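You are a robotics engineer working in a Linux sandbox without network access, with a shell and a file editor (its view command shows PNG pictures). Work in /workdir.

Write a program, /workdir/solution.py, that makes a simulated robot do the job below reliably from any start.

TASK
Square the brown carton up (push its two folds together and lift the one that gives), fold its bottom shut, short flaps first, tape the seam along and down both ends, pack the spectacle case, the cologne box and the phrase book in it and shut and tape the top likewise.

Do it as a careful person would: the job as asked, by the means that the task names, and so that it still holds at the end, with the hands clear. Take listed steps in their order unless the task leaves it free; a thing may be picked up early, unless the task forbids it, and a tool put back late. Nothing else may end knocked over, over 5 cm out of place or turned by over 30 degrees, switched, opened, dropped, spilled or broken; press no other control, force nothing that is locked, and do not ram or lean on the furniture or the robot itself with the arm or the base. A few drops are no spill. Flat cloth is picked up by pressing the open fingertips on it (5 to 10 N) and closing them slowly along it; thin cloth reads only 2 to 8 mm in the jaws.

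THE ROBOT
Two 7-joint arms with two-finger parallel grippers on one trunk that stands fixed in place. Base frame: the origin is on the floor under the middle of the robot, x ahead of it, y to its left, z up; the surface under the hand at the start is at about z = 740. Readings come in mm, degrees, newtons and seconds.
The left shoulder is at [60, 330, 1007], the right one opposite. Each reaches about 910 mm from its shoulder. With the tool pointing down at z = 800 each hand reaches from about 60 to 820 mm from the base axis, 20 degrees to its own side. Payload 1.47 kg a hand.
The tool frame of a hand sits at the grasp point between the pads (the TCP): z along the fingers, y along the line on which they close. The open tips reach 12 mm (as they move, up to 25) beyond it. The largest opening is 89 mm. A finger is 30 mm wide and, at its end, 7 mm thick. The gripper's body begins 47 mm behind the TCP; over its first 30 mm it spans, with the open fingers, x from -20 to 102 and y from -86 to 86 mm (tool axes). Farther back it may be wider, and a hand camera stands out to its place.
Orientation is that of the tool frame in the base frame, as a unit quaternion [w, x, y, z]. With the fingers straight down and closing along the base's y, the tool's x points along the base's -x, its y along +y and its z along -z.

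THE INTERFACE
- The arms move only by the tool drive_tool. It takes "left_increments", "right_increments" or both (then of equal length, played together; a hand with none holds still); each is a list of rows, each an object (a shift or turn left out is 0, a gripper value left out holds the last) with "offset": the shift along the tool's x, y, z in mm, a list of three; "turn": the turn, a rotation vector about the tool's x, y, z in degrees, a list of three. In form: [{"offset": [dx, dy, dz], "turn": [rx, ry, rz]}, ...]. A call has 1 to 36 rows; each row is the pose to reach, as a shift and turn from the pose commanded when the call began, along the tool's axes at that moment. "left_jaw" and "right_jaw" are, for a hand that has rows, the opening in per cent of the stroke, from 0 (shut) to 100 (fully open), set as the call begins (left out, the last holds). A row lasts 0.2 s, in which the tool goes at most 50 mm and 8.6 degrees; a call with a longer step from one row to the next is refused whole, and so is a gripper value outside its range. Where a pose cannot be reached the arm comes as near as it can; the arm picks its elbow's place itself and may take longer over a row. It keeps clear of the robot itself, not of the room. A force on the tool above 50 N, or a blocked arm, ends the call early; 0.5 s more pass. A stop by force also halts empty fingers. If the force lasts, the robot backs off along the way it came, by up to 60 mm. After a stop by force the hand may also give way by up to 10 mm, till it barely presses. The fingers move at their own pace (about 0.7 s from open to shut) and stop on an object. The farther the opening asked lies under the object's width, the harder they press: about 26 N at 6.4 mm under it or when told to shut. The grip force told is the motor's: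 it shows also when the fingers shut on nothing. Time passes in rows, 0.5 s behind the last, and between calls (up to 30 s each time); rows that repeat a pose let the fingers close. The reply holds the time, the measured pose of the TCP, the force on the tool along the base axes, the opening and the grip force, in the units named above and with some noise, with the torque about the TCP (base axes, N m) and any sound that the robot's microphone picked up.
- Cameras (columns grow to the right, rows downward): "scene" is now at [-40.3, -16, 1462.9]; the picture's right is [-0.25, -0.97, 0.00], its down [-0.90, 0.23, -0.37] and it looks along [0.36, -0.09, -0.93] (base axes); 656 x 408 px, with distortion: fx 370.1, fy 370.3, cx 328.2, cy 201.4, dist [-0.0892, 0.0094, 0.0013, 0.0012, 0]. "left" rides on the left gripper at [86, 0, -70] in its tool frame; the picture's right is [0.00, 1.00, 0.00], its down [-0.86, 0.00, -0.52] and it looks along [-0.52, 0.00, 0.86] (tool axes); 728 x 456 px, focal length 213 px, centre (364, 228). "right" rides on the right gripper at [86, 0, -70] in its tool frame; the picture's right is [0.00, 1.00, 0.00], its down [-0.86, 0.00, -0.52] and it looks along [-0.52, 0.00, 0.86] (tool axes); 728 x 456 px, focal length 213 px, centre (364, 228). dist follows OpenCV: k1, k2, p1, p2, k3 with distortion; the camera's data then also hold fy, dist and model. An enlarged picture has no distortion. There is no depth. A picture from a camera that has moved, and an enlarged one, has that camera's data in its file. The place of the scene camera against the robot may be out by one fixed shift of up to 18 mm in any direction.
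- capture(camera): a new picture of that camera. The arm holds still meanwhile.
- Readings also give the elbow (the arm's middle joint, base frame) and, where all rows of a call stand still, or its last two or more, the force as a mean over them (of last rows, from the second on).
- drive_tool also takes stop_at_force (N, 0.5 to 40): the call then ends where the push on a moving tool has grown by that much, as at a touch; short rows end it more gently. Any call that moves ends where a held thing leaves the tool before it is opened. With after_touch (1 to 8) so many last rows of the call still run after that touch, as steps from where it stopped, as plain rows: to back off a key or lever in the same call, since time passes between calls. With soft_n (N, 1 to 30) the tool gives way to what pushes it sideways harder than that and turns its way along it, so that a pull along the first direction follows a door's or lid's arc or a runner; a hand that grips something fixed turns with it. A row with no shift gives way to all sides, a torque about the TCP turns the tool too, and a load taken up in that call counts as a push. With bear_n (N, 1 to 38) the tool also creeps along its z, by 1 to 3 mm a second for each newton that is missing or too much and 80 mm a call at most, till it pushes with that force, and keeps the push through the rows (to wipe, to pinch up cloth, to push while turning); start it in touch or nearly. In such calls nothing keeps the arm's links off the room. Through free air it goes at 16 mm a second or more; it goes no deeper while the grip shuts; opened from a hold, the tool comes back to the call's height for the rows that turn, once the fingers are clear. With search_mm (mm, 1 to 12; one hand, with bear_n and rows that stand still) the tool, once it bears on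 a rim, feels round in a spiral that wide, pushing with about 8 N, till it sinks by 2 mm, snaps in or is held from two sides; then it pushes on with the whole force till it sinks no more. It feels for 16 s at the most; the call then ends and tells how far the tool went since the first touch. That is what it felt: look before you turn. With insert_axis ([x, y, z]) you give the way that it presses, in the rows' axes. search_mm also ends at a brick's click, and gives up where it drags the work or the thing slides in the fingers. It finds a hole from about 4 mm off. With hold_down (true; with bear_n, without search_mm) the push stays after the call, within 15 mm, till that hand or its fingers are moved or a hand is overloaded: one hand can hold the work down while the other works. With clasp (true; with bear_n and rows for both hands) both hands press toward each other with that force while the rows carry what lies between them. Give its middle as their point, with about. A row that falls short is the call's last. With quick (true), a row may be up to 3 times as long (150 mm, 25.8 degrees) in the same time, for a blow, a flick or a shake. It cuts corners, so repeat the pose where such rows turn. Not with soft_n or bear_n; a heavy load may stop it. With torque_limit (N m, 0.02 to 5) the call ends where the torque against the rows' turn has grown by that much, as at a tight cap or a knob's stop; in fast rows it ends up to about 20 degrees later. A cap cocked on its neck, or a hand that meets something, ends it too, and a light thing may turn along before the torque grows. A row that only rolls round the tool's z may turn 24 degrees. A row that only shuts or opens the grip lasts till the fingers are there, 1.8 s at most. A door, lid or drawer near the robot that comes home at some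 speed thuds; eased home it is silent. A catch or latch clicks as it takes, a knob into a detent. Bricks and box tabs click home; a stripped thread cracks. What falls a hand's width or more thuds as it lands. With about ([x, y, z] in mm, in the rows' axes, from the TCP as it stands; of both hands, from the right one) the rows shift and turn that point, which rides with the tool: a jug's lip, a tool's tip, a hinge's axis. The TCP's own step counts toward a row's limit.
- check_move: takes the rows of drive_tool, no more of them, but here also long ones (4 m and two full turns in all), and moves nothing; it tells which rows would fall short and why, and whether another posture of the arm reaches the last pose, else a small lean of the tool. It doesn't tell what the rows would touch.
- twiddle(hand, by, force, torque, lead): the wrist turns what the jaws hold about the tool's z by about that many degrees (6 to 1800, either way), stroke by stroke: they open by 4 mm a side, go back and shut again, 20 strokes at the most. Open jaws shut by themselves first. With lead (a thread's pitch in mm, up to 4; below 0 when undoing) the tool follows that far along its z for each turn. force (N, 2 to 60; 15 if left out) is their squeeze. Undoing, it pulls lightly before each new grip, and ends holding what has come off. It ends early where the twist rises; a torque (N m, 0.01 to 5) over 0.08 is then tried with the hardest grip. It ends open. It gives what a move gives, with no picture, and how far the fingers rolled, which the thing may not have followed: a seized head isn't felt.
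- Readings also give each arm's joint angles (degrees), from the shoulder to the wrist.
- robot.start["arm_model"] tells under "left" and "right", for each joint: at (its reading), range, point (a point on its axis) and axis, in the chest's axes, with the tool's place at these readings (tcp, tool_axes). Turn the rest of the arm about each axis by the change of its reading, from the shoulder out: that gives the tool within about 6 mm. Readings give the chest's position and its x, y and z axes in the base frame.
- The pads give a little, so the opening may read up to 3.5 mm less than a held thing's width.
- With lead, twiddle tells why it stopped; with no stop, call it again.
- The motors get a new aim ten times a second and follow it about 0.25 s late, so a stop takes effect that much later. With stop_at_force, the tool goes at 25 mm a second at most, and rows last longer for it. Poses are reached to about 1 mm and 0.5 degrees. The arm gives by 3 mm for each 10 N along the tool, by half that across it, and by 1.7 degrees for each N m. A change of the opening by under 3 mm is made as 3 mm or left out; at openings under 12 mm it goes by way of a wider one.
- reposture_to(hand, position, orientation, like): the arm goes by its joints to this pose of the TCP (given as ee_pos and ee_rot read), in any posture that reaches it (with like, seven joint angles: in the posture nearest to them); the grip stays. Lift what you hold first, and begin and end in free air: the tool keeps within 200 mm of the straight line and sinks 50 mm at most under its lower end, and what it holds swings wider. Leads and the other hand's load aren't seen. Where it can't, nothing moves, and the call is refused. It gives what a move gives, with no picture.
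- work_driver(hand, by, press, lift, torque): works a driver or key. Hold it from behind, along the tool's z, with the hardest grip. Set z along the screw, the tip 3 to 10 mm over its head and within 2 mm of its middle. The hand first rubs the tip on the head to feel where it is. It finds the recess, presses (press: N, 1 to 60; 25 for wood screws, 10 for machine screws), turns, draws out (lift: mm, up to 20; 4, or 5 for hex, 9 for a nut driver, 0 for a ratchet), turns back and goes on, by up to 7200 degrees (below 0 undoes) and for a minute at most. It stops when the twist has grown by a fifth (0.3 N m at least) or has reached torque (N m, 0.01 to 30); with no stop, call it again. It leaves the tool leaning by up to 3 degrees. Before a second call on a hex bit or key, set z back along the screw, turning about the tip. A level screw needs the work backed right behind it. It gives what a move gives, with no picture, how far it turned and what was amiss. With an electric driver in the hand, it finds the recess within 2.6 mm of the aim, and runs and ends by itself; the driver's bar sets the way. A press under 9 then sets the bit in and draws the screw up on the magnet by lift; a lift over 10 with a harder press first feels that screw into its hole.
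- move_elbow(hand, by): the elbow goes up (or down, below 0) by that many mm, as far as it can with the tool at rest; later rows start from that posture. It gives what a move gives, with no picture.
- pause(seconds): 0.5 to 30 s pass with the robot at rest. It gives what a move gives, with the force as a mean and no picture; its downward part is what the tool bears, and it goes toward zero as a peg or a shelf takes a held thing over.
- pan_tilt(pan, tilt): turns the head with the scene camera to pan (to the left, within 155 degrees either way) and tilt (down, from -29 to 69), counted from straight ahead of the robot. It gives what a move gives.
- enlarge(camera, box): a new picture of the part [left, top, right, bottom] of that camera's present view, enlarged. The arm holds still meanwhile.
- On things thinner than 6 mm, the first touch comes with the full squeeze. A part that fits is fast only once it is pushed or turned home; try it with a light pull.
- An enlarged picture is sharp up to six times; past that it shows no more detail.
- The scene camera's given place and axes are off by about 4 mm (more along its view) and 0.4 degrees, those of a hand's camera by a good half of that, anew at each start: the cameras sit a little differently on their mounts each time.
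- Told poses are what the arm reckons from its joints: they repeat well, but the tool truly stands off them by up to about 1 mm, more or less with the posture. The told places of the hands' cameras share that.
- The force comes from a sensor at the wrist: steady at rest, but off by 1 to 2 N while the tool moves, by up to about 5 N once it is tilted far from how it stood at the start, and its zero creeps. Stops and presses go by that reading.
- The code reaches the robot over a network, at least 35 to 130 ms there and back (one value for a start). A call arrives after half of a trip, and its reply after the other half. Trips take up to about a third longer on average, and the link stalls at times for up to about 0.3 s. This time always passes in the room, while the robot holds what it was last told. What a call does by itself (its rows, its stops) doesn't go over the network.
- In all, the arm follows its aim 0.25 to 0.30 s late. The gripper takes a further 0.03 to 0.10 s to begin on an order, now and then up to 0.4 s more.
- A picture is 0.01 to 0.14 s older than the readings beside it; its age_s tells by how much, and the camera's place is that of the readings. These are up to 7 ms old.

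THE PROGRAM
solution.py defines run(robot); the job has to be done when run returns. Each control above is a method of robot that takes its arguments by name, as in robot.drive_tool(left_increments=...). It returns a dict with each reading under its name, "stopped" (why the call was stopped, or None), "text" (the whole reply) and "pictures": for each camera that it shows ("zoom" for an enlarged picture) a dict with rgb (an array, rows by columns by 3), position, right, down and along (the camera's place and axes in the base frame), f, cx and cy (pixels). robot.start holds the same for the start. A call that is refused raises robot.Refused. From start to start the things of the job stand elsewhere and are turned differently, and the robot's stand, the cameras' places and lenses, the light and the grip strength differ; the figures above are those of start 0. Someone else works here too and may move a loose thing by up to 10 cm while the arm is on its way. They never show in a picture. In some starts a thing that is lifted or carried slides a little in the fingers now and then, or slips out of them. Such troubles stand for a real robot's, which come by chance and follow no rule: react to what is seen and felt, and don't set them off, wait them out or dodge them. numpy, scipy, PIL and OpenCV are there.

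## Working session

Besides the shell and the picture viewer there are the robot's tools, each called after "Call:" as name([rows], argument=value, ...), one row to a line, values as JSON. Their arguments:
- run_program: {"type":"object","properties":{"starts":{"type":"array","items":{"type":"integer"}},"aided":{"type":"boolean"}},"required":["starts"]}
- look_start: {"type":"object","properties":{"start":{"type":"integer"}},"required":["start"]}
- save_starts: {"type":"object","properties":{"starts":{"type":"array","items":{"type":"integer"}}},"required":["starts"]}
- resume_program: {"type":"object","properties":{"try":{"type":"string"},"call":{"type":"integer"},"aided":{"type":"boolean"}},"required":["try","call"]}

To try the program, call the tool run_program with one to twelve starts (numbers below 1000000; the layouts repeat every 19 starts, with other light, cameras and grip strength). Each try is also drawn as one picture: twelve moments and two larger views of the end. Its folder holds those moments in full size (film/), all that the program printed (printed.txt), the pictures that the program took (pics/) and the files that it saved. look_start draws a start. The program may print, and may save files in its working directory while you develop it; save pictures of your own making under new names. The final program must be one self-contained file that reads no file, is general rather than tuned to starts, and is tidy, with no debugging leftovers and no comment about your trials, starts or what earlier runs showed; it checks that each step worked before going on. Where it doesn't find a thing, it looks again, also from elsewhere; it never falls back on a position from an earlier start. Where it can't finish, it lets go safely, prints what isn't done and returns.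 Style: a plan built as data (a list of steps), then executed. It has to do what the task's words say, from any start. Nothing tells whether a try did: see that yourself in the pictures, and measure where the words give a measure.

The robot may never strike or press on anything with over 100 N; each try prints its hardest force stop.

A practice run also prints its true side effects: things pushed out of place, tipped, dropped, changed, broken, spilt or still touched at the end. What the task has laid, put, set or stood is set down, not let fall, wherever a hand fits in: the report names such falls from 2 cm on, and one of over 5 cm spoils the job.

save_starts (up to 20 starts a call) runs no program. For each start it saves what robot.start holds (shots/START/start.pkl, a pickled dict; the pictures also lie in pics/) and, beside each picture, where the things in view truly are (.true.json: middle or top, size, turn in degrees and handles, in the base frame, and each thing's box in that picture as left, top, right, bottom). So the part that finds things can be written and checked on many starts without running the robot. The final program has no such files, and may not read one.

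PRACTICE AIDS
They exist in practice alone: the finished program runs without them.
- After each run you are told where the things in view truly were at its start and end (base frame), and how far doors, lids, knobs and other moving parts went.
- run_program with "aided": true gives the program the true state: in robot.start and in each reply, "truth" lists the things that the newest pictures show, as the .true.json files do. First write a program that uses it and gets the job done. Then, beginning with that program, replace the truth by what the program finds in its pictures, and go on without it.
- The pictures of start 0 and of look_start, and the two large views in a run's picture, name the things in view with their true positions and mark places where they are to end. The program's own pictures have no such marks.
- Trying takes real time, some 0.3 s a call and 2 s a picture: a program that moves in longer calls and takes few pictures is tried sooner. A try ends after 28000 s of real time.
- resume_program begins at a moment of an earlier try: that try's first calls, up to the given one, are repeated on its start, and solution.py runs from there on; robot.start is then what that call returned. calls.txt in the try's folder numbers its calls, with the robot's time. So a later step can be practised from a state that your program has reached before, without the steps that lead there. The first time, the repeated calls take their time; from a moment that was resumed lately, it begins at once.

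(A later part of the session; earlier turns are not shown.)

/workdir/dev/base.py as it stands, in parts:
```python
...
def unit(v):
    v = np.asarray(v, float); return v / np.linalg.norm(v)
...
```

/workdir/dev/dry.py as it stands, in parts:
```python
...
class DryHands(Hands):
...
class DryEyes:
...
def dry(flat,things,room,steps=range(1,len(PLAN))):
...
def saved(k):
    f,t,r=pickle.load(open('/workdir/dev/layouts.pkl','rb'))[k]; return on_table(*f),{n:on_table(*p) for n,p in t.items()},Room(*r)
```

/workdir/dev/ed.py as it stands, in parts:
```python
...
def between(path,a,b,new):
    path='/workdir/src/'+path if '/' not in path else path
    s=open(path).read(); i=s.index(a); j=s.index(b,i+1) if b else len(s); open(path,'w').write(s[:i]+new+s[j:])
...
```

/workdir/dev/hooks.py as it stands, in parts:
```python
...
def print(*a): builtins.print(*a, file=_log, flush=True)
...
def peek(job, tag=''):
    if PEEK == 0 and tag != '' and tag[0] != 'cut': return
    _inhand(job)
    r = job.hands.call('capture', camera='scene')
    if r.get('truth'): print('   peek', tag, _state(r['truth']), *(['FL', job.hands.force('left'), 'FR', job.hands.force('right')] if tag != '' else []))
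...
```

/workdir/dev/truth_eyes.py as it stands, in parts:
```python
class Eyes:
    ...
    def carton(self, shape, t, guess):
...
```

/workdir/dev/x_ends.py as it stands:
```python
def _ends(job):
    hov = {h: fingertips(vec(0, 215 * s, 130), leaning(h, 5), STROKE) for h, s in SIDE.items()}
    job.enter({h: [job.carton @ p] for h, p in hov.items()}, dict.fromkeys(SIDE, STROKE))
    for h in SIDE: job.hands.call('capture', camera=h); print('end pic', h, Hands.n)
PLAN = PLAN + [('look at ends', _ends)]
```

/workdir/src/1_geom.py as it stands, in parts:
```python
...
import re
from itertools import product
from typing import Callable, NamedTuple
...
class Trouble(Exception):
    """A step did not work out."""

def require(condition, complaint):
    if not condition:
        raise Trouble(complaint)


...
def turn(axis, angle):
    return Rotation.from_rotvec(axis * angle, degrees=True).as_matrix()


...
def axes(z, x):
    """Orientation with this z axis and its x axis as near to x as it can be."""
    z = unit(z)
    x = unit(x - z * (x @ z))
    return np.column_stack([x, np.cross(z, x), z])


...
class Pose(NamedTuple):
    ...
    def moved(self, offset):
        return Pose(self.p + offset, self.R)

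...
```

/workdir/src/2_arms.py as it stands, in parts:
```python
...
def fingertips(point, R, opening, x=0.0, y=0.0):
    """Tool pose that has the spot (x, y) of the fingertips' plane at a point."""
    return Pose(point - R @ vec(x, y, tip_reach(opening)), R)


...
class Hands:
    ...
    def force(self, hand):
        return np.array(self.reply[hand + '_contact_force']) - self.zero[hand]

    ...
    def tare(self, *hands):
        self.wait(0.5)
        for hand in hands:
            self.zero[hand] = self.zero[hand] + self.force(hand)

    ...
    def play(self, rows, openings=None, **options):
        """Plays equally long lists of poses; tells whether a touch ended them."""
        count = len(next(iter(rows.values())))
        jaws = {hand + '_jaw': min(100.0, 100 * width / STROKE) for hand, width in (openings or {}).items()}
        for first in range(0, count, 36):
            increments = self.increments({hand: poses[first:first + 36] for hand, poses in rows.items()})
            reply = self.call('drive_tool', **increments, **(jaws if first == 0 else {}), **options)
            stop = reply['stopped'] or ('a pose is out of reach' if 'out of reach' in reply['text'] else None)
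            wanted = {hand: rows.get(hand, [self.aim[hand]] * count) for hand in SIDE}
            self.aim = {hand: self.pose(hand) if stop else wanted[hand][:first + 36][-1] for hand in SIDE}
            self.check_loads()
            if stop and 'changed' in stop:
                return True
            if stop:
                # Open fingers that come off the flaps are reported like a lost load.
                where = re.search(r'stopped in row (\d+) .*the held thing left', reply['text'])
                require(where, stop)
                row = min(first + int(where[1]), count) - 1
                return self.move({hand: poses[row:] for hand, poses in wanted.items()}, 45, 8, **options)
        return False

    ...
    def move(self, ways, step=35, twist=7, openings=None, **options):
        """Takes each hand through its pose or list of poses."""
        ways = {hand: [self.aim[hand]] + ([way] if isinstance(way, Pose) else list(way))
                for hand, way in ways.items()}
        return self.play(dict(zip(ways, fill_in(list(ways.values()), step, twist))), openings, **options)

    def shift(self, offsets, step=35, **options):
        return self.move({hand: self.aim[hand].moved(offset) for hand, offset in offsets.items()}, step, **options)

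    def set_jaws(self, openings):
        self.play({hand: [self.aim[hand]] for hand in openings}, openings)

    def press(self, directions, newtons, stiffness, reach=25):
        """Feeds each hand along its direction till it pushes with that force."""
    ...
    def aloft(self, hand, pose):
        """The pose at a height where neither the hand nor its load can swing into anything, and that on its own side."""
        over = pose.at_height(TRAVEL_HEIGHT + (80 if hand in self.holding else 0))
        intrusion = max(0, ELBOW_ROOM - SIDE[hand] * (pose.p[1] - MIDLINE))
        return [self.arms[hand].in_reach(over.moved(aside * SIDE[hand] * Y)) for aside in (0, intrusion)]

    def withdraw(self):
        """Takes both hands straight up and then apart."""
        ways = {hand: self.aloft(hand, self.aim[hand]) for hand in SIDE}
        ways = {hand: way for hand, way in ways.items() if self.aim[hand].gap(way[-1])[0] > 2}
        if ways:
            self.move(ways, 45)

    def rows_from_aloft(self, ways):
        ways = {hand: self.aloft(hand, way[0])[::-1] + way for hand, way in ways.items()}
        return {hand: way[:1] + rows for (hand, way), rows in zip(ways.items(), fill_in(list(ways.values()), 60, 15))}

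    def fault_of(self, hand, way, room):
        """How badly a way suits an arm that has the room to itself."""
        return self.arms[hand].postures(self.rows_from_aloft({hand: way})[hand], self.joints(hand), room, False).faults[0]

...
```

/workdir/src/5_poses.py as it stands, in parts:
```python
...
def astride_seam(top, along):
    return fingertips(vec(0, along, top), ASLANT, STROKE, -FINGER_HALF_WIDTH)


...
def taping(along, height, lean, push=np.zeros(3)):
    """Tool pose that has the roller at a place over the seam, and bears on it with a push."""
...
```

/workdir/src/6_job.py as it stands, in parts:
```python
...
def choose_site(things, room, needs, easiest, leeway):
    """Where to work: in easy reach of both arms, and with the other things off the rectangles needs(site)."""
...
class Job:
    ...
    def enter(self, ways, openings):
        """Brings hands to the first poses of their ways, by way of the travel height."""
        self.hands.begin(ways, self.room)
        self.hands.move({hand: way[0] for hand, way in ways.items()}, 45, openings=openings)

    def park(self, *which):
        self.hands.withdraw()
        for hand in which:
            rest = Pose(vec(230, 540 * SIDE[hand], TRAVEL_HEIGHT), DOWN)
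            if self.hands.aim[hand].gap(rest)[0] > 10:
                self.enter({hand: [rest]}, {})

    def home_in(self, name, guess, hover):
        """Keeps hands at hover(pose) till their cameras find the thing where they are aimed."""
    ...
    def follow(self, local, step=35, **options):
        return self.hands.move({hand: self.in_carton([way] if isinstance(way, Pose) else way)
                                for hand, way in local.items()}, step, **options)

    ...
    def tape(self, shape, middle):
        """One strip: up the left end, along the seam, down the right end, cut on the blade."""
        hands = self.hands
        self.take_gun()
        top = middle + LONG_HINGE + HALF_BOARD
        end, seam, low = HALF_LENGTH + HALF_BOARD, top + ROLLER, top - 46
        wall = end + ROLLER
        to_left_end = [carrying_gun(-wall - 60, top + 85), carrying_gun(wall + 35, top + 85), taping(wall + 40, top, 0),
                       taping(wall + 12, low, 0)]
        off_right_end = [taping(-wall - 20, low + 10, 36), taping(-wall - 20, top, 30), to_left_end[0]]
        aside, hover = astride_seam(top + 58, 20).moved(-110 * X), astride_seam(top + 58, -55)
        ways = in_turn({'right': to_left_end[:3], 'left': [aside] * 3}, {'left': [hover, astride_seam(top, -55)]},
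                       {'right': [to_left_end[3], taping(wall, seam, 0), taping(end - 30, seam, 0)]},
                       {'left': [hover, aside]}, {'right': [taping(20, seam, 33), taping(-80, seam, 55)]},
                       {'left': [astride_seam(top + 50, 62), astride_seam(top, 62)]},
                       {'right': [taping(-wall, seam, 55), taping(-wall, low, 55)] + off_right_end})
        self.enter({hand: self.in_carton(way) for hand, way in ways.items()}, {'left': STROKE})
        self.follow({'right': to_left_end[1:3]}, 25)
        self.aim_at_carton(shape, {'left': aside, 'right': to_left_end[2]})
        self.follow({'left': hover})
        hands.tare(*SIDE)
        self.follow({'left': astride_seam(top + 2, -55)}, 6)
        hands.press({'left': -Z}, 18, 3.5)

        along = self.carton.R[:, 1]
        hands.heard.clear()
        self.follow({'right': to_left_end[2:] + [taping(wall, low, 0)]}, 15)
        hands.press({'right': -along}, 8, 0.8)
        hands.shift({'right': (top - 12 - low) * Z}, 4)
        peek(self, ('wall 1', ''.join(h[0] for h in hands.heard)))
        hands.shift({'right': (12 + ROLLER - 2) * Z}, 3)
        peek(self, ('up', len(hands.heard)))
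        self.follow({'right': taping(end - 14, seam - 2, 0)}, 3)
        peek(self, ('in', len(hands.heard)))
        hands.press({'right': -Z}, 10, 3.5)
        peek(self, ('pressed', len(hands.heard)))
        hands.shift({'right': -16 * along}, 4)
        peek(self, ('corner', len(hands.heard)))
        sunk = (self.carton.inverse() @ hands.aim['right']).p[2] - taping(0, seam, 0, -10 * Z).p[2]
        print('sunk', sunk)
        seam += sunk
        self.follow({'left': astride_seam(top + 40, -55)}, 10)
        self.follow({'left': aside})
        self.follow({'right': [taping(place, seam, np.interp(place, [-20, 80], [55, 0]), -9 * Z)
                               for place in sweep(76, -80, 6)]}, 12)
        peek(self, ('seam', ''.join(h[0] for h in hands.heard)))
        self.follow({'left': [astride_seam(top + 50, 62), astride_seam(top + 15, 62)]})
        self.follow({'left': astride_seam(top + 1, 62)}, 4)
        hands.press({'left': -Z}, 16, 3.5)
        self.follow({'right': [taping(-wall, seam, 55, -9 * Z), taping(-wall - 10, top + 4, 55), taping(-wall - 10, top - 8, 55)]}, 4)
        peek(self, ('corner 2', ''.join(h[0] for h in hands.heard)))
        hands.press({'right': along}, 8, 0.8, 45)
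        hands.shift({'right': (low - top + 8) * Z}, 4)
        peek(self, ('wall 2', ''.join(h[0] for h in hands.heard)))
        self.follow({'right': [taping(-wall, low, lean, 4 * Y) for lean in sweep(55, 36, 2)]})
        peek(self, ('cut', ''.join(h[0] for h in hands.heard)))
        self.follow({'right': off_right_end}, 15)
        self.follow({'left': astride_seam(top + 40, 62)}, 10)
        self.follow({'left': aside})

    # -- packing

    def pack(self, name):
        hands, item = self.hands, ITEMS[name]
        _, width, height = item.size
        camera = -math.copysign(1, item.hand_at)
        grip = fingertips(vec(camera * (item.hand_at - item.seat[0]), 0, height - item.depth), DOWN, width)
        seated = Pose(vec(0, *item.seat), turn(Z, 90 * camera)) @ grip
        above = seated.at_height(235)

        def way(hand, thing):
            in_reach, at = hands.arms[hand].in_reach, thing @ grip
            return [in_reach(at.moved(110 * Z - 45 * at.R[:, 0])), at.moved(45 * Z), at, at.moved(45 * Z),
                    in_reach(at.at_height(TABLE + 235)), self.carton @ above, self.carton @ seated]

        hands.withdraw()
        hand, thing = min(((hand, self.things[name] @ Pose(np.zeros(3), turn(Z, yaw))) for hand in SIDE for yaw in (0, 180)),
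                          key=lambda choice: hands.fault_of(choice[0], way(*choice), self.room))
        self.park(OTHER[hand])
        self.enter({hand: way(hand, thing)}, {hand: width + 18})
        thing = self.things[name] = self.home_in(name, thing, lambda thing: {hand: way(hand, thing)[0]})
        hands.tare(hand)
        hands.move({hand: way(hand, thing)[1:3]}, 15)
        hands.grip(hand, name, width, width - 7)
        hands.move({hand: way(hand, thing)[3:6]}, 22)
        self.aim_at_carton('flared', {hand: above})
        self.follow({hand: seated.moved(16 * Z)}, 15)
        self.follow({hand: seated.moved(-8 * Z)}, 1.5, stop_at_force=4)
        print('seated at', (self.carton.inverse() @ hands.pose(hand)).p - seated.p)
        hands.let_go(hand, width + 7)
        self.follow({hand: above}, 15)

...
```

```bash
cd /workdir && cat dev/do; dev/do <<'E'
sub(G,'''def require(condition, complaint):''','''class Hindered(Trouble):
    """A move ended before its goal."""


def require(condition, complaint):''')
sub(A,'''                require(where, stop)
''','''                if not where:
                    raise Hindered(stop)
''')
between(A,'''    def withdraw(self):''','''    def rows_from_aloft''','''    def withdraw(self):
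        """Takes both hands straight up and then apart; where the arms hinder each other, a little apart first."""
        for sidestep in (0, 40, 80):
            first = {hand: self.aim[hand].moved(sidestep * vec(0, side, 0.3)) for hand, side in SIDE.items()}
            ways = {hand: [pose] + self.aloft(hand, pose) for hand, pose in first.items()}
            ways = {hand: way for hand, way in ways.items() if self.aim[hand].gap(way[-1])[0] > 2}
            with suppress(Hindered):
                return ways and self.move(ways, 45)
        raise Trouble('the hands cannot be withdrawn')

''')
sub(G,'from itertools import product','from contextlib import suppress\nfrom itertools import product')
sub(J,"aside, hover = astride_seam(top + 58, 20).moved(-110 * X)","aside, hover = astride_seam(top + 58, 45).moved(-100 * X)")
sub(J,"top + ROLLER, top - 46","top + ROLLER, top - 44")
sub(J,"for hand, way in ways.items()}, {'left': STROKE})","for hand, way in ways.items()}, {'left': 0})")
sub(J,"        self.follow({'left': hover})\n","        self.follow({'left': hover})\n        hands.set_jaws({'left': STROKE})\n")
between(J,"        hands.shift({'right': (12 + ROLLER - 2) * Z}, 3)","        peek(self, ('in', len","""        hands.shift({'right': (12 + ROLLER - 2) * Z}, 3)
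        peek(self, ('up', len(hands.heard)))
        for lift in range(-1, 8, 2):
            self.follow({'right': [taping(end - 12, seam + lift, 0)] * 3}, 3)
            if hands.force('right') @ along < 2.8:
                break
        print('lift', lift)
""")
sub(J,"""        sunk = (""","""        require(hands.force('right') @ along < 4, 'the roller is caught on the corner')
        sunk = (""")
sub(J,"""        self.follow({'left': astride_seam(top + 40, -55)}, 10)
        self.follow({'left': aside})
""","""        self.follow({'left': astride_seam(top + 25, -55)}, 10)
        self.follow({'left': [hover, hover, aside]}, 20, openings={'left': 0})
""")
sub(J,"self.follow({'left': [astride_seam(top + 50, 62), astride_seam(top + 15, 62)]})","self.follow({'left': [astride_seam(top + 50, 62), astride_seam(top + 15, 62)]}, openings={'left': STROKE})")
sub(J,"""        hands.shift({'right': (low - top + 8) * Z}, 4)
""","""        self.follow({'right': taping(-wall, low, 55, 8 * Y)}, 4)
        hands.press({'right': along}, 7, 0.8)
""")
sub(J,"""        self.follow({'left': astride_seam(top + 40, 62)}, 10)
        self.follow({'left': aside})
""","""        self.follow({'left': astride_seam(top + 40, 62)}, 10)
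""")
E
python3 - <<'E'
exec(open('/workdir/dev/offline.py').read())
for l,p in ((55,8*Y),(55,4*Y),(36,4*Y),(0,-8*Y),(0,-10*Z),(55,-9*Z)): print(l,p,taping(0,0,l,p).p-taping(0,0,l).p)
E
```

```text
#!/bin/bash
# run a python edit script from stdin with ed.py loaded
cd /workdir/dev && python3 -c "from ed import *
import sys; exec(sys.stdin.read())"
55 [0. 8. 0.] [0.1 6.3 4.7]
55 [0. 4. 0.] [0.1 3.1 2.4]
36 [0. 4. 0.] [0.  4.6 1.9]
0 [-0. -8. -0.] [  0.  -10.8   1.6]
0 [ -0.  -0. -10.] [ 0.2  2.  -2.3]
55 [-0. -0. -9.] [ 0.1 -5.3 -7.2]
```

```bash
cd /workdir && dev/do <<'E'
sub(J,"""        self.follow({'right': taping(-wall, low, 55, 8 * Y)}, 4)
        hands.press({'right': along}, 7, 0.8)
""","""        hands.shift({'right': (low - top + 12) * Z}, 4)
""")
sub(J,"""        hands.withdraw()
        hand, thing = min(((hand, self.things[name] @ Pose(np.zeros(3), turn(Z, yaw))) for hand in SIDE for yaw in (0, 180)),
                          key=lambda choice: hands.fault_of(choice[0], way(*choice), self.room))
""","""        def choices():
            hands.withdraw()
            either_way = [self.things[name] @ Pose(np.zeros(3), turn(Z, yaw)) for yaw in (0, 180)]
            return sorted(((hands.fault_of(hand, way(hand, thing), self.room), hand, thing)
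                           for hand in SIDE for thing in either_way), key=lambda choice: choice[0])

        badness, hand, thing = choices()[0]
        print('pack fault', badness)
        if badness > 1.5:
            self.draw_nearer(name)
            badness, hand, thing = choices()[0]
""")
sub(J,"""    def pack(self, name):""","""    def draw_nearer(self, name):
        \"\"\"Draws a thing that is too far off for a grip from above toward a shoulder, with a fingertip.\"\"\"
        hands = self.hands
        shoulders = {hand: hands.arms[hand].points[1] * (X + Y) + TABLE * Z for hand in SIDE}
        hand = min(SIDE, key=lambda hand: np.linalg.norm(self.things[name].p - shoulders[hand]))
        outward = unit(self.things[name].p - shoulders[hand])
        R, way = axes(outward - 1.5 * Z, Z), unit(-outward - X)

        def over(thing, height):
            return fingertips(thing.p + (ITEMS[name].size[2] + height) * Z, R, 0, -FINGER_HALF_WIDTH)

        self.park(OTHER[hand])
        self.enter({hand: [over(self.things[name], height) for height in (100, 0)]}, {hand: 0})
        thing = self.home_in(name, self.things[name], lambda thing: {hand: over(thing, 100)})
        hands.tare(hand)
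        hands.move({hand: over(thing, 4)}, 15)
        hands.press({hand: -Z}, 6, 3.5)
        hands.shift({hand: 70 * way}, 6)
        self.things[name] = thing.moved(70 * way)
        hands.shift({hand: 40 * Z}, 10)

    def pack(self, name):""")
E
cat > /tmp/t.py <<'E'
exec(open('/workdir/dev/dry.py').read())
import builtins
for k in range(19):
    f,t,r=saved(k); job=Job(FakeRobot); job.hands=DryHands(); job.eyes=DryEyes(); job.things,job.room=dict(t),r
    job.carton=choose_site(t,r,lambda site:[(site,(118,135))],PACKING_PLACE,(40,65)); require=lambda *a:None
    out=[]; print=lambda *a: out.append(round(float(a[1]),2)) if a[0]=='pack fault' else None
    for n in ITEMS: job.pack(n)
    builtins.print(k,job.carton.p[:2],out,[t[n].p[:2].astype(int).tolist() for n in ITEMS],flush=True)
E
timeout 560 python3 /tmp/t.py
```

```text
0 [ 380. -210.] [0.03, 0.06, 0.08] [[381, 153], [289, 31], [539, 101]]
1 [ 380. -200.] [0.04, 0.12, 0.06] [[370, 235], [584, 142], [579, 252]]
2 [ 380. -250.] [0.05, 0.06, 0.16] [[412, 34], [402, -61], [602, 9]]
3 [ 380. -210.] [0.06, 0.07, 0.1] [[364, 185], [506, 60], [618, 166]]
4 [ 380. -260.] [0.05, 0.05, 0.11] [[382, 56], [426, -73], [561, -3]]
5 [ 380. -210.] [0.05, 0.02, 0.08] [[456, 157], [421, 33], [576, 36]]
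6 [ 390. -210.] [0.05, 0.11, 0.08] [[407, 57], [552, 103], [676, -10]]
7 [ 380. -220.] [0.04, 0.07, 0.1] [[301, 98], [316, -11], [562, 38]]
8 [ 380. -210.] [0.04, 0.05, 0.15] [[286, 146], [453, 92], [572, 122]]
9 [ 400. -210.] [0.11, 0.03, 0.13] [[601, 173], [392, 52], [548, 58]]
10 [ 380. -210.] [0.05, 0.06, 0.14] [[367, 142], [497, 94], [633, 129]]
11 [ 390. -210.] [0.04, 0.06, 0.21] [[409, 49], [612, 78], [738, 97]]
12 [ 380. -210.] [0.04, 0.06, 0.13] [[352, 152], [543, 79], [685, 155]]
13 [ 380. -210.] [0.05, 0.1, 0.13] [[381, 82], [624, 48], [637, 174]]
14 [ 380. -220.] [0.06, 0.04, 0.05] [[321, 55], [466, 5], [619, 68]]
15 [ 400. -230.] [0.04, 0.08, 0.12] [[403, 137], [417, -11], [560, -1]]
16 [ 380. -210.] [0.06, 0.07, 0.11] [[335, 131], [535, 173], [505, 34]]
17 [ 400. -210.] [0.04, 0.07, 0.18] [[420, 186], [443, 87], [656, 189]]
18 [ 370. -210.] [0.04, 0.07, 0.17] [[340, 138], [351, 33], [655, 81]]
```

```bash
cd /workdir && grep -A40 "== 13 " runs/049_start30/log.txt | cut -c1-220 | head -50
```

```text
== 13 pack the phrase book call 311 t 527
   313 l q [ 25  18  -5  66   1  95 101] fault 7.24
   314 >> left hand would fall short: row 9, 11 (row 9: the arm is stretched; short by 7.0 mm and 0.0 degrees; another posture of the arm reaches the last pose)
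   315 l q [ 43  19 -30  67  10  95  97] fault 7.13
   316 >> left hand would fall short: row 9, 11 (row 9: the arm is stretched; short by 7.0 mm and 0.0 degrees; another posture of the arm reaches the last pose)
   317 l q [ 23  18  -3  66   1  95 102] fault 7.17
   318 >> left hand would fall short: row 9, 11 (row 9: the arm is stretched; short by 6.0 mm and 0.0 degrees; another posture of the arm reaches the last pose)
   319 l q [ 42  19 -29  66  10  95  97] fault 7.13
   320 >> left hand would fall short: row 9, 11 (row 9: the arm is stretched; short by 7.0 mm and 0.0 degrees; another posture of the arm reaches the last pose)
   321 l q [-112  -46   85   63   51  110   76] fault 7.17
   322 >> left hand would fall short: row 9, 11 (row 9: the arm is stretched; short by 9.0 mm and 0.0 degrees; another posture of the arm reaches the last pose)
   at ['pack:1174', 'enter:864', 'begin:432']
   peek  wall ? 87 B ? ? ? ? T 0 0 -43 -42 [471, -205, 790] -88 90
Could not pack the phrase book: the left arm has no posture for it.
== 13 pack the phrase book call 323 t 543
   325 l q [ 22  18  -1  66   0  95 102] fault 7.32
   326 >> left hand would fall short: row 9, 11 (row 9: the arm is stretched; short by 6.0 mm and 0.0 degrees; another posture of the arm reaches the last pose)
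   327 l q [ 40  19 -26  66   8  96  97] fault 7.14
   328 >> left hand would fall short: row 9, 11 (row 9: the arm is stretched; short by 6.0 mm and 0.0 degrees; another posture of the arm reaches the last pose)
   329 l q [ 24  18  -4  66   1  95 102] fault 7.16
   330 >> left hand would fall short: row 9, 11 (row 9: the arm is stretched; short by 6.0 mm and 0.0 degrees; another posture of the arm reaches the last pose)
   331 l q [ 40  19 -27  66   8  95  97] fault 7.13
   332 >> left hand would fall short: row 9, 11 (row 9: the arm is stretched; short by 6.0 mm and 0.0 degrees; another posture of the arm reaches the last pose)
   333 l q [-112  -47   85   63   51  110   76] fault 7.16
   334 >> left hand would fall short: row 9, 11 (row 9: the arm is stretched; short by 9.0 mm and 0.0 degrees; another posture of the arm reaches the last pose)
   at ['pack:1174', 'enter:864', 'begin:432']
   peek  wall ? 87 B ? ? ? ? T 0 0 -43 -42 [471, -205, 790] -88 90
Could not pack the phrase book: the left arm has no posture for it.
== 13 pack the phrase book call 335 t 557
   337 l q [ 23  17  -2  67   0  94 102] fault 7.33
   338 >> left hand would fall short: row 9, 11 (row 9: the arm is stretched; short by 6.0 mm and 0.0 degrees; another posture of the arm reaches the last pose)
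   339 l q [ 40  19 -26  67   8  95  98] fault 7.14
   340 >> left hand would fall short: row 9, 11 (row 9: the arm is stretched; short by 6.0 mm and 0.0 degrees; another posture of the arm reaches the last pose)
   341 l q [ 23  17  -3  67   1  95 102] fault 7.16
   342 >> left hand would fall short: row 9, 11 (row 9: the arm is stretched; short by 6.0 mm and 0.0 degrees; another posture of the arm reaches the last pose)
   343 l q [ 39  19 -25  66   8  95  98] fault 7.13
   344 >> left hand would fall short: row 9, 11 (row 9: the arm is stretched; short by 6.0 mm and 0.0 degrees; another posture of the arm reaches the last pose)
   345 l q [-113  -46   86   62   51  111   76] fault 7.16
   346 >> left hand would fall short: row 9, 11 (row 9: the arm is stretched; short by 8.0 mm and 0.0 degrees; another posture of the arm reaches the last pose)
   at ['pack:1174', 'enter:864', 'begin:432']
   peek  wall ? 87 B ? ? ? ? T 0 0 -43 -42 [471, -205, 790] -88 90
Could not pack the phrase book: the left arm has no posture for it.
Not done: pack the phrase book; fold the top shut; take the tape gun; tape the top; put the tape gun back; take the hands clear; look at ends.
```

```bash
cd /workdir && sed -i 's/if badness > 1.5:/if badness > 1:/' src/6_job.py
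dev/build quiet extra=dev/x_ends.py
```

```text
(no output)
```

Call:
run_program(starts=[38,39,40,41,42,43,44,45,46,47,48,49], aided=true)

```text
start 38: the program ran to its end; ended at 782 s after 420 calls; force stops 0; side effects: none; picture: runs/051_start38/film.png
truly, at the start (base frame, mm): brown carton middle [457.0, -149.0, 742.0], turned -78.0 degrees; spectacle case middle [381.0, 153.0, 757.0], turned 11.0 degrees; brown carton inside top [416.0, -158.0, 813.0], turned -78.0 degrees; cologne box middle [289.0, 31.0, 758.0], turned 62.0 degrees; phrase book middle [539.0, 101.0, 753.0], turned 25.0 degrees; brown carton back bottom flap middle [403.0, -303.0, 751.0], turned to 0.0 degrees (shut 90.0, open 0.0); brown carton back wall middle [485.0, -286.0, 751.0], turned to 178.0 degrees (shut 90.0, open 0.0); brown carton front bottom flap middle [375.0, -166.0, 742.0], turned to 0.0 degrees (shut 90.0, open 0.0); brown carton left bottom flap middle [372.0, -131.0, 748.0], turned to 0.0 degrees (shut 90.0, open 0.0); brown carton left wall middle [450.0, -115.0, 748.0], turned to 2.0 degrees (shut 90.0, open 0.0); brown carton back top flap middle [568.0, -269.0, 751.0], turned to 0.0 degrees (shut 90.0, open 0.0); grey paperback book middle [730.0, 370.0, 1055.0], turned -84.0 degrees; front half of the grey paperback book middle [730.0, 370.0, 1064.0], turned to -0.0 degrees (shut 0.0, open 180.0); cover of the grey paperback book middle [730.0, 370.0, 1069.0], turned to -0.0 degrees (shut 0.0, open 180.0); brown carton front top flap middle [539.0, -132.0, 742.0], turned to 0.0 degrees (shut 90.0, open 0.0); brown carton left top flap middle [528.0, -99.0, 748.0], turned to 0.0 degrees (shut 90.0, open 0.0)
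truly, at the end (base frame, mm): brown carton middle [451.0, -203.0, 790.0], turned -87.0 degrees; brown carton left wall middle [374.0, -104.0, 790.0], turned to 87.3 degrees (shut 90.0, open 0.0); brown carton right wall middle [384.0, -317.0, 790.0], turned to 87.3 degrees (shut 90.0, open 0.0); brown carton left top flap middle [377.0, -139.0, 834.0], turned to 90.0 degrees (shut 90.0, open 0.0); brown carton right top flap middle [381.0, -281.0, 834.0], turned to 90.0 degrees (shut 90.0, open 0.0); red tape gun middle [465.0, -553.0, 769.0], turned -13.0 degrees; brown carton front top flap middle [415.0, -205.0, 838.0], turned to 90.3 degrees (shut 90.0, open 0.0); brown carton back top flap middle [343.0, -215.0, 838.0], turned to 90.0 degrees (shut 90.0, open 0.0); brown carton back wall middle [308.0, -217.0, 790.0], turned to 92.7 degrees (shut 90.0, open 0.0); carton leaflet middle [762.0, -163.0, 873.0], turned -89.0 degrees
truly, parts that move: brown carton back bottom flap turns from 90 (shut) to 0 (open) degrees: 0 at the start, 0 to 90.4 on the way, 90 at the end; brown carton back wall turns from 90 (shut) to 0 (open) degrees: 178 at the start, 52.9 to 178 on the way, 92.7 at the end; brown carton front bottom flap turns from 90 (shut) to 0 (open) degrees: 0 at the start, 0 to 90.6 on the way, 90 at the end; brown carton left bottom flap turns from 90 (shut) to 0 (open) degrees: 0 at the start, 0 to 165 on the way, 89.7 at the end; brown carton left wall turns from 90 (shut) to 0 (open) degrees: 2 at the start, 2 to 127.1 on the way, 87.3 at the end; brown carton back top flap turns from 90 (shut) to 0 (open) degrees: 0 at the start, -84.9 to 90.3 on the way, 90 at the end; front half of the grey paperback book turns from 0 (shut) to 180 (open) degrees: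 -0 at the start, -0 to -0 on the way, -0 at the end; cover of the grey paperback book turns from 0 (shut) to 180 (open) degrees: -0 at the start, -0 to -0 on the way, -0 at the end

start 39: the program ran to its end; ended at 816 s after 429 calls; force stops 0; side effects: none; picture: runs/051_start39/film.png
truly, at the start (base frame, mm): brown carton middle [390.0, -40.0, 742.0], turned -90.0 degrees; spectacle case middle [370.0, 235.0, 757.0], turned -2.0 degrees; brown carton inside top [348.0, -40.0, 813.0], turned -90.0 degrees; cologne box middle [584.0, 142.0, 758.0], turned -100.0 degrees; phrase book middle [579.0, 252.0, 753.0], turned -113.0 degrees; brown carton back top flap middle [474.0, -180.0, 751.0], turned to 0.0 degrees (shut 90.0, open 0.0); brown carton back wall middle [390.0, -180.0, 751.0], turned to 178.0 degrees (shut 90.0, open 0.0); grey paperback book middle [730.0, 470.0, 1055.0], turned -84.0 degrees; front half of the grey paperback book middle [730.0, 470.0, 1064.0], turned to -0.0 degrees (shut 0.0, open 180.0); cover of the grey paperback book middle [730.0, 470.0, 1069.0], turned to -0.0 degrees (shut 0.0, open 180.0); brown carton front top flap middle [474.0, -40.0, 742.0], turned to 0.0 degrees (shut 90.0, open 0.0); brown carton back bottom flap middle [306.0, -180.0, 751.0], turned to 0.0 degrees (shut 90.0, open 0.0); brown carton left top flap middle [470.0, -5.0, 748.0], turned to 0.0 degrees (shut 90.0, open 0.0); brown carton left wall middle [390.0, -5.0, 748.0], turned to 2.0 degrees (shut 90.0, open 0.0); brown carton front bottom flap middle [306.0, -40.0, 742.0], turned to 0.0 degrees (shut 90.0, open 0.0); brown carton left bottom flap middle [310.0, -5.0, 748.0], turned to 0.0 degrees (shut 90.0,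 open 0.0)
truly, at the end (base frame, mm): brown carton middle [466.0, -198.0, 790.0], turned -87.0 degrees; brown carton right wall middle [399.0, -311.0, 790.0], turned to 87.3 degrees (shut 90.0, open 0.0); brown carton left wall middle [389.0, -98.0, 790.0], turned to 87.3 degrees (shut 90.0, open 0.0); red tape gun middle [472.0, -459.0, 769.0], turned 14.0 degrees; brown carton right top flap middle [396.0, -276.0, 834.0], turned to 90.0 degrees (shut 90.0, open 0.0); brown carton left top flap middle [393.0, -133.0, 834.0], turned to 90.0 degrees (shut 90.0, open 0.0); brown carton back top flap middle [359.0, -209.0, 838.0], turned to 90.3 degrees (shut 90.0, open 0.0); brown carton front top flap middle [430.0, -200.0, 838.0], turned to 90.3 degrees (shut 90.0, open 0.0); brown carton back wall middle [323.0, -211.0, 790.0], turned to 92.7 degrees (shut 90.0, open 0.0); carton leaflet middle [759.0, -110.0, 873.0], turned -90.0 degrees
truly, parts that move: brown carton back top flap turns from 90 (shut) to 0 (open) degrees: 0 at the start, -86.9 to 90.3 on the way, 90.3 at the end; brown carton back wall turns from 90 (shut) to 0 (open) degrees: 178 at the start, 52.8 to 178 on the way, 92.7 at the end; front half of the grey paperback book turns from 0 (shut) to 180 (open) degrees: -0 at the start, -0 to -0 on the way, -0 at the end; cover of the grey paperback book turns from 0 (shut) to 180 (open) degrees: -0 at the start, -0 to -0 on the way, -0 at the end; brown carton front top flap turns from 90 (shut) to 0 (open) degrees: 0 at the start, -87.3 to 90.3 on the way, 90.3 at the end; brown carton back bottom flap turns from 90 (shut) to 0 (open) degrees: 0 at the start, 0 to 90.5 on the way, 90.1 at the end; brown carton left top flap turns from 90 (shut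) to 0 (open) degrees: 0 at the start, 0 to 102.7 on the way, 90 at the end; brown carton left wall turns from 90 (shut) to 0 (open) degrees: 2 at the start, 2 to 127.2 on the way, 87.3 at the end

start 40: the program ran to its end; ended at 560 s after 326 calls; force stops 2, the hardest at 69 N; side effects: lost case is still touched; picture: runs/051_start40/film.png
truly, at the start (base frame, mm): brown carton middle [458.0, -249.0, 742.0], turned -92.0 degrees; spectacle case middle [412.0, 34.0, 757.0], turned -180.0 degrees; brown carton inside top [416.0, -247.0, 813.0], turned -92.0 degrees; cologne box middle [402.0, -61.0, 758.0], turned -86.0 degrees; phrase book middle [602.0, 9.0, 753.0], turned 153.0 degrees; brown carton back bottom flap middle [368.0, -385.0, 751.0], turned to 0.0 degrees (shut 90.0, open 0.0); brown carton back wall middle [452.0, -388.0, 751.0], turned to 178.0 degrees (shut 90.0, open 0.0); brown carton front bottom flap middle [374.0, -245.0, 742.0], turned to 0.0 degrees (shut 90.0, open 0.0); brown carton left bottom flap middle [379.0, -210.0, 748.0], turned to 0.0 degrees (shut 90.0, open 0.0); brown carton left wall middle [459.0, -213.0, 748.0], turned to 2.0 degrees (shut 90.0, open 0.0); brown carton left top flap middle [539.0, -217.0, 748.0], turned to 0.0 degrees (shut 90.0, open 0.0); brown carton back top flap middle [536.0, -392.0, 751.0], turned to 0.0 degrees (shut 90.0, open 0.0); brown carton front top flap middle [541.0, -252.0, 742.0], turned to 0.0 degrees (shut 90.0, open 0.0); grey paperback book middle [780.0, 270.0, 1055.0], turned -84.0 degrees; front half of the grey paperback book middle [780.0, 270.0, 1064.0], turned to -0.0 degrees (shut 0.0, open 180.0); cover of the grey paperback book middle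 [780.0, 270.0, 1069.0], turned to -0.0 degrees (shut 0.0, open 180.0)
truly, at the end (base frame, mm): brown carton middle [548.0, -282.0, 742.0], turned -102.0 degrees; spectacle case middle [577.0, -303.0, 947.0], turned 77.0 degrees; brown carton inside top [507.0, -273.0, 813.0], turned -102.0 degrees; cologne box middle [402.0, -61.0, 758.0], turned -86.0 degrees; phrase book middle [602.0, 9.0, 753.0], turned 153.0 degrees; brown carton back wall middle [547.0, -289.0, 885.0], turned to 92.8 degrees (shut 90.0, open 0.0); brown carton back top flap middle [628.0, -306.0, 879.0], turned to 9.9 degrees (shut 90.0, open 0.0); brown carton back bottom flap middle [479.0, -274.0, 857.0], turned to 52.3 degrees (shut 90.0, open 0.0); brown carton left bottom flap middle [522.0, -207.0, 812.0], turned to 94.0 degrees (shut 90.0, open 0.0); brown carton left wall middle [570.0, -181.0, 814.0], turned to 87.2 degrees (shut 90.0, open 0.0); brown carton right bottom flap middle [491.0, -346.0, 815.0], turned to 93.3 degrees (shut 90.0, open 0.0); brown carton left top flap middle [648.0, -198.0, 814.0], turned to 0.1 degrees (shut 90.0, open 0.0); brown carton right wall middle [525.0, -390.0, 814.0], turned to 87.2 degrees (shut 90.0, open 0.0); brown carton right top flap middle [603.0, -407.0, 813.0], turned to 0.0 degrees (shut 90.0, open 0.0); brown carton front bottom flap middle [480.0, -268.0, 770.0], turned to 51.8 degrees (shut 90.0, open 0.0); brown carton front top flap middle [630.0, -300.0, 743.0], turned to 1.3 degrees (shut 90.0, open 0.0)
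truly, parts that move: brown carton back bottom flap turns from 90 (shut) to 0 (open) degrees: 0 at the start, 0 to 90.5 on the way, 52.3 at the end; brown carton back wall turns from 90 (shut) to 0 (open) degrees: 178 at the start, 53 to 178 on the way, 92.8 at the end; brown carton front bottom flap turns from 90 (shut) to 0 (open) degrees: 0 at the start, 0 to 90.6 on the way, 51.8 at the end; brown carton left bottom flap turns from 90 (shut) to 0 (open) degrees: 0 at the start, 0 to 162.8 on the way, 94 at the end; brown carton left wall turns from 90 (shut) to 0 (open) degrees: 2 at the start, 2 to 127 on the way, 87.2 at the end; brown carton left top flap turns from 90 (shut) to 0 (open) degrees: 0 at the start, 0 to 0.1 on the way, 0.1 at the end; brown carton back top flap turns from 90 (shut) to 0 (open) degrees: 0 at the start, 0 to 28.6 on the way, 9.9 at the end; brown carton front top flap turns from 90 (shut) to 0 (open) degrees: 0 at the start, -3.4 to 1.3 on the way, 1.3 at the end

start 41: the program ran to its end; ended at 373 s after 210 calls; force stops 0; side effects: none; picture: runs/051_start41/film.png
truly, at the start (base frame, mm): brown carton middle [379.0, -158.0, 742.0], turned -102.0 degrees; spectacle case middle [364.0, 185.0, 757.0], turned -34.0 degrees; brown carton inside top [337.0, -150.0, 813.0], turned -102.0 degrees; cologne box middle [506.0, 60.0, 758.0], turned -98.0 degrees; phrase book middle [618.0, 166.0, 753.0], turned 23.0 degrees; brown carton back top flap middle [433.0, -312.0, 751.0], turned to 0.0 degrees (shut 90.0, open 0.0); carton leaflet middle [765.0, -123.0, 873.0], turned -85.0 degrees; brown carton front top flap middle [461.0, -175.0, 742.0], turned to 0.0 degrees (shut 90.0, open 0.0);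 brown carton left top flap middle [464.0, -140.0, 748.0], turned to 0.0 degrees (shut 90.0, open 0.0); brown carton back wall middle [351.0, -295.0, 751.0], turned to 178.0 degrees (shut 90.0, open 0.0); brown carton left wall middle [386.0, -124.0, 748.0], turned to 2.0 degrees (shut 90.0, open 0.0); red tape gun middle [445.0, -539.0, 769.0], turned 15.0 degrees; brown carton back bottom flap middle [269.0, -279.0, 751.0], turned to 0.0 degrees (shut 90.0, open 0.0); brown carton front bottom flap middle [296.0, -142.0, 742.0], turned to 0.0 degrees (shut 90.0, open 0.0); brown carton left bottom flap middle [307.0, -108.0, 748.0], turned to 0.0 degrees (shut 90.0, open 0.0); cover of the grey paperback book middle [780.0, 420.0, 1069.0], turned to -0.0 degrees (shut 0.0, open 180.0)
truly, at the end (base frame, mm): brown carton middle [314.0, -247.0, 859.0], turned -92.0 degrees; spectacle case middle [364.0, 185.0, 757.0], turned -34.0 degrees; brown carton inside top [385.0, -250.0, 901.0], turned -92.0 degrees; cologne box middle [506.0, 60.0, 758.0], turned -98.0 degrees; phrase book middle [618.0, 166.0, 753.0], turned 23.0 degrees; red tape gun middle [364.0, -611.0, 767.0], turned 101.0 degrees; brown carton right wall middle [381.0, -360.0, 859.0], turned to 87.2 degrees (shut 90.0, open 0.0); brown carton right top flap middle [381.0, -360.0, 779.0], turned to 0.0 degrees (shut 90.0, open 0.0); brown carton right bottom flap middle [384.0, -324.0, 901.0], turned to 93.8 degrees (shut 90.0, open 0.0); brown carton left bottom flap middle [387.0, -182.0, 899.0], turned to 97.4 degrees (shut 90.0, open 0.0); brown carton left wall middle [390.0, -146.0, 859.0], turned to 87.2 degrees (shut 90.0, open 0.0); brown carton back bottom flap middle [421.0, -258.0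, 907.0], turned to 90.4 degrees (shut 90.0, open 0.0); brown carton back wall middle [457.0, -259.0, 859.0], turned to 92.8 degrees (shut 90.0, open 0.0); brown carton front bottom flap middle [349.0, -248.0, 907.0], turned to 90.5 degrees (shut 90.0, open 0.0); brown carton back top flap middle [456.0, -259.0, 775.0], turned to 1.8 degrees (shut 90.0, open 0.0); brown carton front top flap middle [314.0, -247.0, 775.0], turned to -0.2 degrees (shut 90.0, open 0.0)
truly, parts that move: brown carton back top flap turns from 90 (shut) to 0 (open) degrees: 0 at the start, 0 to 4.3 on the way, 1.8 at the end; brown carton front top flap turns from 90 (shut) to 0 (open) degrees: 0 at the start, -0.8 to 1.1 on the way, -0.2 at the end; brown carton left top flap turns from 90 (shut) to 0 (open) degrees: 0 at the start, 0 to 0 on the way, 0 at the end; brown carton back wall turns from 90 (shut) to 0 (open) degrees: 178 at the start, 52.9 to 178 on the way, 92.8 at the end; brown carton left wall turns from 90 (shut) to 0 (open) degrees: 2 at the start, 2 to 127.1 on the way, 87.2 at the end; brown carton back bottom flap turns from 90 (shut) to 0 (open) degrees: 0 at the start, 0 to 90.5 on the way, 90.4 at the end; brown carton front bottom flap turns from 90 (shut) to 0 (open) degrees: 0 at the start, 0 to 90.5 on the way, 90.5 at the end; brown carton left bottom flap turns from 90 (shut) to 0 (open) degrees: 0 at the start, 0 to 163.3 on the way, 97.4 at the end

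start 42: the program ran to its end; ended at 822 s after 428 calls; force stops 0; side effects: none; picture: runs/051_start42/film.png
truly, at the start (base frame, mm): brown carton middle [440.0, -253.0, 742.0], turned -77.0 degrees; spectacle case middle [382.0, 56.0, 757.0], turned 19.0 degrees; brown carton inside top [399.0, -262.0, 813.0], turned -77.0 degrees; cologne box middle [426.0, -73.0, 758.0], turned 81.0 degrees; phrase book middle [561.0, -3.0, 753.0], turned 91.0 degrees; brown carton back wall middle [472.0, -389.0, 751.0], turned to 178.0 degrees (shut 90.0, open 0.0); brown carton back bottom flap middle [391.0, -408.0, 751.0], turned to 0.0 degrees (shut 90.0, open 0.0); brown carton front bottom flap middle [358.0, -272.0, 742.0], turned to 0.0 degrees (shut 90.0, open 0.0); brown carton left wall middle [431.0, -218.0, 748.0], turned to 2.0 degrees (shut 90.0, open 0.0); brown carton left bottom flap middle [354.0, -237.0, 748.0], turned to 0.0 degrees (shut 90.0, open 0.0); brown carton back top flap middle [554.0, -369.0, 751.0], turned to 0.0 degrees (shut 90.0, open 0.0); grey paperback book middle [730.0, 270.0, 1055.0], turned -84.0 degrees; front half of the grey paperback book middle [730.0, 270.0, 1064.0], turned to -0.0 degrees (shut 0.0, open 180.0); cover of the grey paperback book middle [730.0, 270.0, 1069.0], turned to -0.0 degrees (shut 0.0, open 180.0); brown carton front top flap middle [521.0, -233.0, 742.0], turned to 0.0 degrees (shut 90.0, open 0.0); brown carton left top flap middle [509.0, -200.0, 748.0], turned to 0.0 degrees (shut 90.0, open 0.0)
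truly, at the end (base frame, mm): brown carton middle [469.0, -253.0, 790.0], turned -89.0 degrees; brown carton right wall middle [398.0, -364.0, 790.0], turned to 87.6 degrees (shut 90.0, open 0.0); brown carton left wall middle [395.0, -150.0, 790.0], turned to 87.6 degrees (shut 90.0, open 0.0); brown carton right top flap middle [397.0, -328.0, 834.0], turned to 90.0 degrees (shut 90.0, open 0.0); brown carton left top flap middle [397.0, -186.0, 834.0], turned to 90.0 degrees (shut 90.0, open 0.0); red tape gun middle [478.0, -592.0, 769.0], turned 36.0 degrees; brown carton back top flap middle [361.0, -260.0, 838.0], turned to 90.2 degrees (shut 90.0, open 0.0); brown carton front top flap middle [433.0, -254.0, 838.0], turned to 90.3 degrees (shut 90.0, open 0.0); brown carton back wall middle [325.0, -261.0, 790.0], turned to 92.4 degrees (shut 90.0, open 0.0); carton leaflet middle [775.0, -338.0, 873.0], turned -89.0 degrees
truly, parts that move: brown carton back wall turns from 90 (shut) to 0 (open) degrees: 178 at the start, 52.8 to 178 on the way, 92.4 at the end; brown carton back bottom flap turns from 90 (shut) to 0 (open) degrees: 0 at the start, 0 to 90.6 on the way, 90.1 at the end; brown carton front bottom flap turns from 90 (shut) to 0 (open) degrees: 0 at the start, 0 to 90.5 on the way, 90.1 at the end; brown carton left wall turns from 90 (shut) to 0 (open) degrees: 2 at the start, 2 to 127.2 on the way, 87.6 at the end; brown carton left bottom flap turns from 90 (shut) to 0 (open) degrees: 0 at the start, 0 to 162.6 on the way, 89.8 at the end; brown carton back top flap turns from 90 (shut) to 0 (open) degrees: 0 at the start, -86.1 to 90.3 on the way, 90.2 at the end; front half of the grey paperback book turns from 0 (shut) to 180 (open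) degrees: -0 at the start, -0 to -0 on the way, -0 at the end; cover of the grey paperback book turns from 0 (shut) to 180 (open) degrees: -0 at the start, -0 to -0 on the way, -0 at the end

start 43: the program ran to its end; ended at 832 s after 439 calls; force stops 0; side effects: none; picture: runs/051_start43/film.png
truly, at the start (base frame, mm): brown carton middle [478.0, -163.0, 742.0], turned -102.0 degrees; spectacle case middle [456.0, 157.0, 757.0], turned 7.0 degrees; brown carton inside top [436.0, -154.0, 813.0], turned -102.0 degrees; cologne box middle [421.0, 33.0, 758.0], turned 18.0 degrees; phrase book middle [576.0, 36.0, 753.0], turned -139.0 degrees; brown carton back bottom flap middle [366.0, -282.0, 751.0], turned to 0.0 degrees (shut 90.0, open 0.0); brown carton back wall middle [448.0, -300.0, 751.0], turned to 178.0 degrees (shut 90.0, open 0.0); brown carton front bottom flap middle [396.0, -145.0, 742.0], turned to 0.0 degrees (shut 90.0, open 0.0); brown carton left bottom flap middle [407.0, -112.0, 748.0], turned to 0.0 degrees (shut 90.0, open 0.0); brown carton left wall middle [485.0, -129.0, 748.0], turned to 2.0 degrees (shut 90.0, open 0.0); brown carton back top flap middle [530.0, -318.0, 751.0], turned to 0.0 degrees (shut 90.0, open 0.0); brown carton front top flap middle [560.0, -181.0, 742.0], turned to 0.0 degrees (shut 90.0, open 0.0); brown carton left top flap middle [563.0, -146.0, 748.0], turned to 0.0 degrees (shut 90.0, open 0.0); cover of the grey paperback book middle [730.0, 370.0, 1069.0], turned to -0.0 degrees (shut 0.0, open 180.0); front half of the grey paperback book middle [730.0, 370.0, 1064.0], turned to -0.0 degrees (shut 0.0, open 180.0); grey paperback book middle [730.0, 370.0, 1055.0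], turned -84.0 degrees
truly, at the end (base frame, mm): brown carton middle [468.0, -208.0, 790.0], turned -88.0 degrees; brown carton right wall middle [401.0, -321.0, 790.0], turned to 87.3 degrees (shut 90.0, open 0.0); brown carton left wall middle [393.0, -107.0, 790.0], turned to 87.3 degrees (shut 90.0, open 0.0); brown carton right top flap middle [398.0, -285.0, 834.0], turned to 90.0 degrees (shut 90.0, open 0.0); brown carton left top flap middle [396.0, -143.0, 834.0], turned to 90.0 degrees (shut 90.0, open 0.0); red tape gun middle [398.0, -563.0, 769.0], turned 12.0 degrees; brown carton back top flap middle [361.0, -218.0, 838.0], turned to 90.3 degrees (shut 90.0, open 0.0); brown carton front top flap middle [433.0, -209.0, 838.0], turned to 90.3 degrees (shut 90.0, open 0.0); brown carton back wall middle [325.0, -220.0, 790.0], turned to 92.7 degrees (shut 90.0, open 0.0); carton leaflet middle [760.0, -98.0, 873.0], turned -91.0 degrees
truly, parts that move: brown carton back bottom flap turns from 90 (shut) to 0 (open) degrees: 0 at the start, 0 to 90.4 on the way, 90.1 at the end; brown carton back wall turns from 90 (shut) to 0 (open) degrees: 178 at the start, 52.9 to 178 on the way, 92.7 at the end; brown carton front bottom flap turns from 90 (shut) to 0 (open) degrees: 0 at the start, 0 to 90.5 on the way, 90.1 at the end; brown carton left bottom flap turns from 90 (shut) to 0 (open) degrees: 0 at the start, 0 to 163.6 on the way, 89.8 at the end; brown carton left wall turns from 90 (shut) to 0 (open) degrees: 2 at the start, 2 to 127.1 on the way, 87.3 at the end; brown carton back top flap turns from 90 (shut) to 0 (open) degrees: 0 at the start, -86.1 to 90.3 on the way, 90.3 at the end; brown carton front top flap turns from 90 (shut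) to 0 (open) degrees: 0 at the start, -87.3 to 90.3 on the way, 90.3 at the end; brown carton left top flap turns from 90 (shut) to 0 (open) degrees: 0 at the start, 0 to 102.7 on the way, 90 at the end

start 44: the program ran to its end; ended at 812 s after 431 calls; force stops 0; side effects: none; picture: runs/051_start44/film.png
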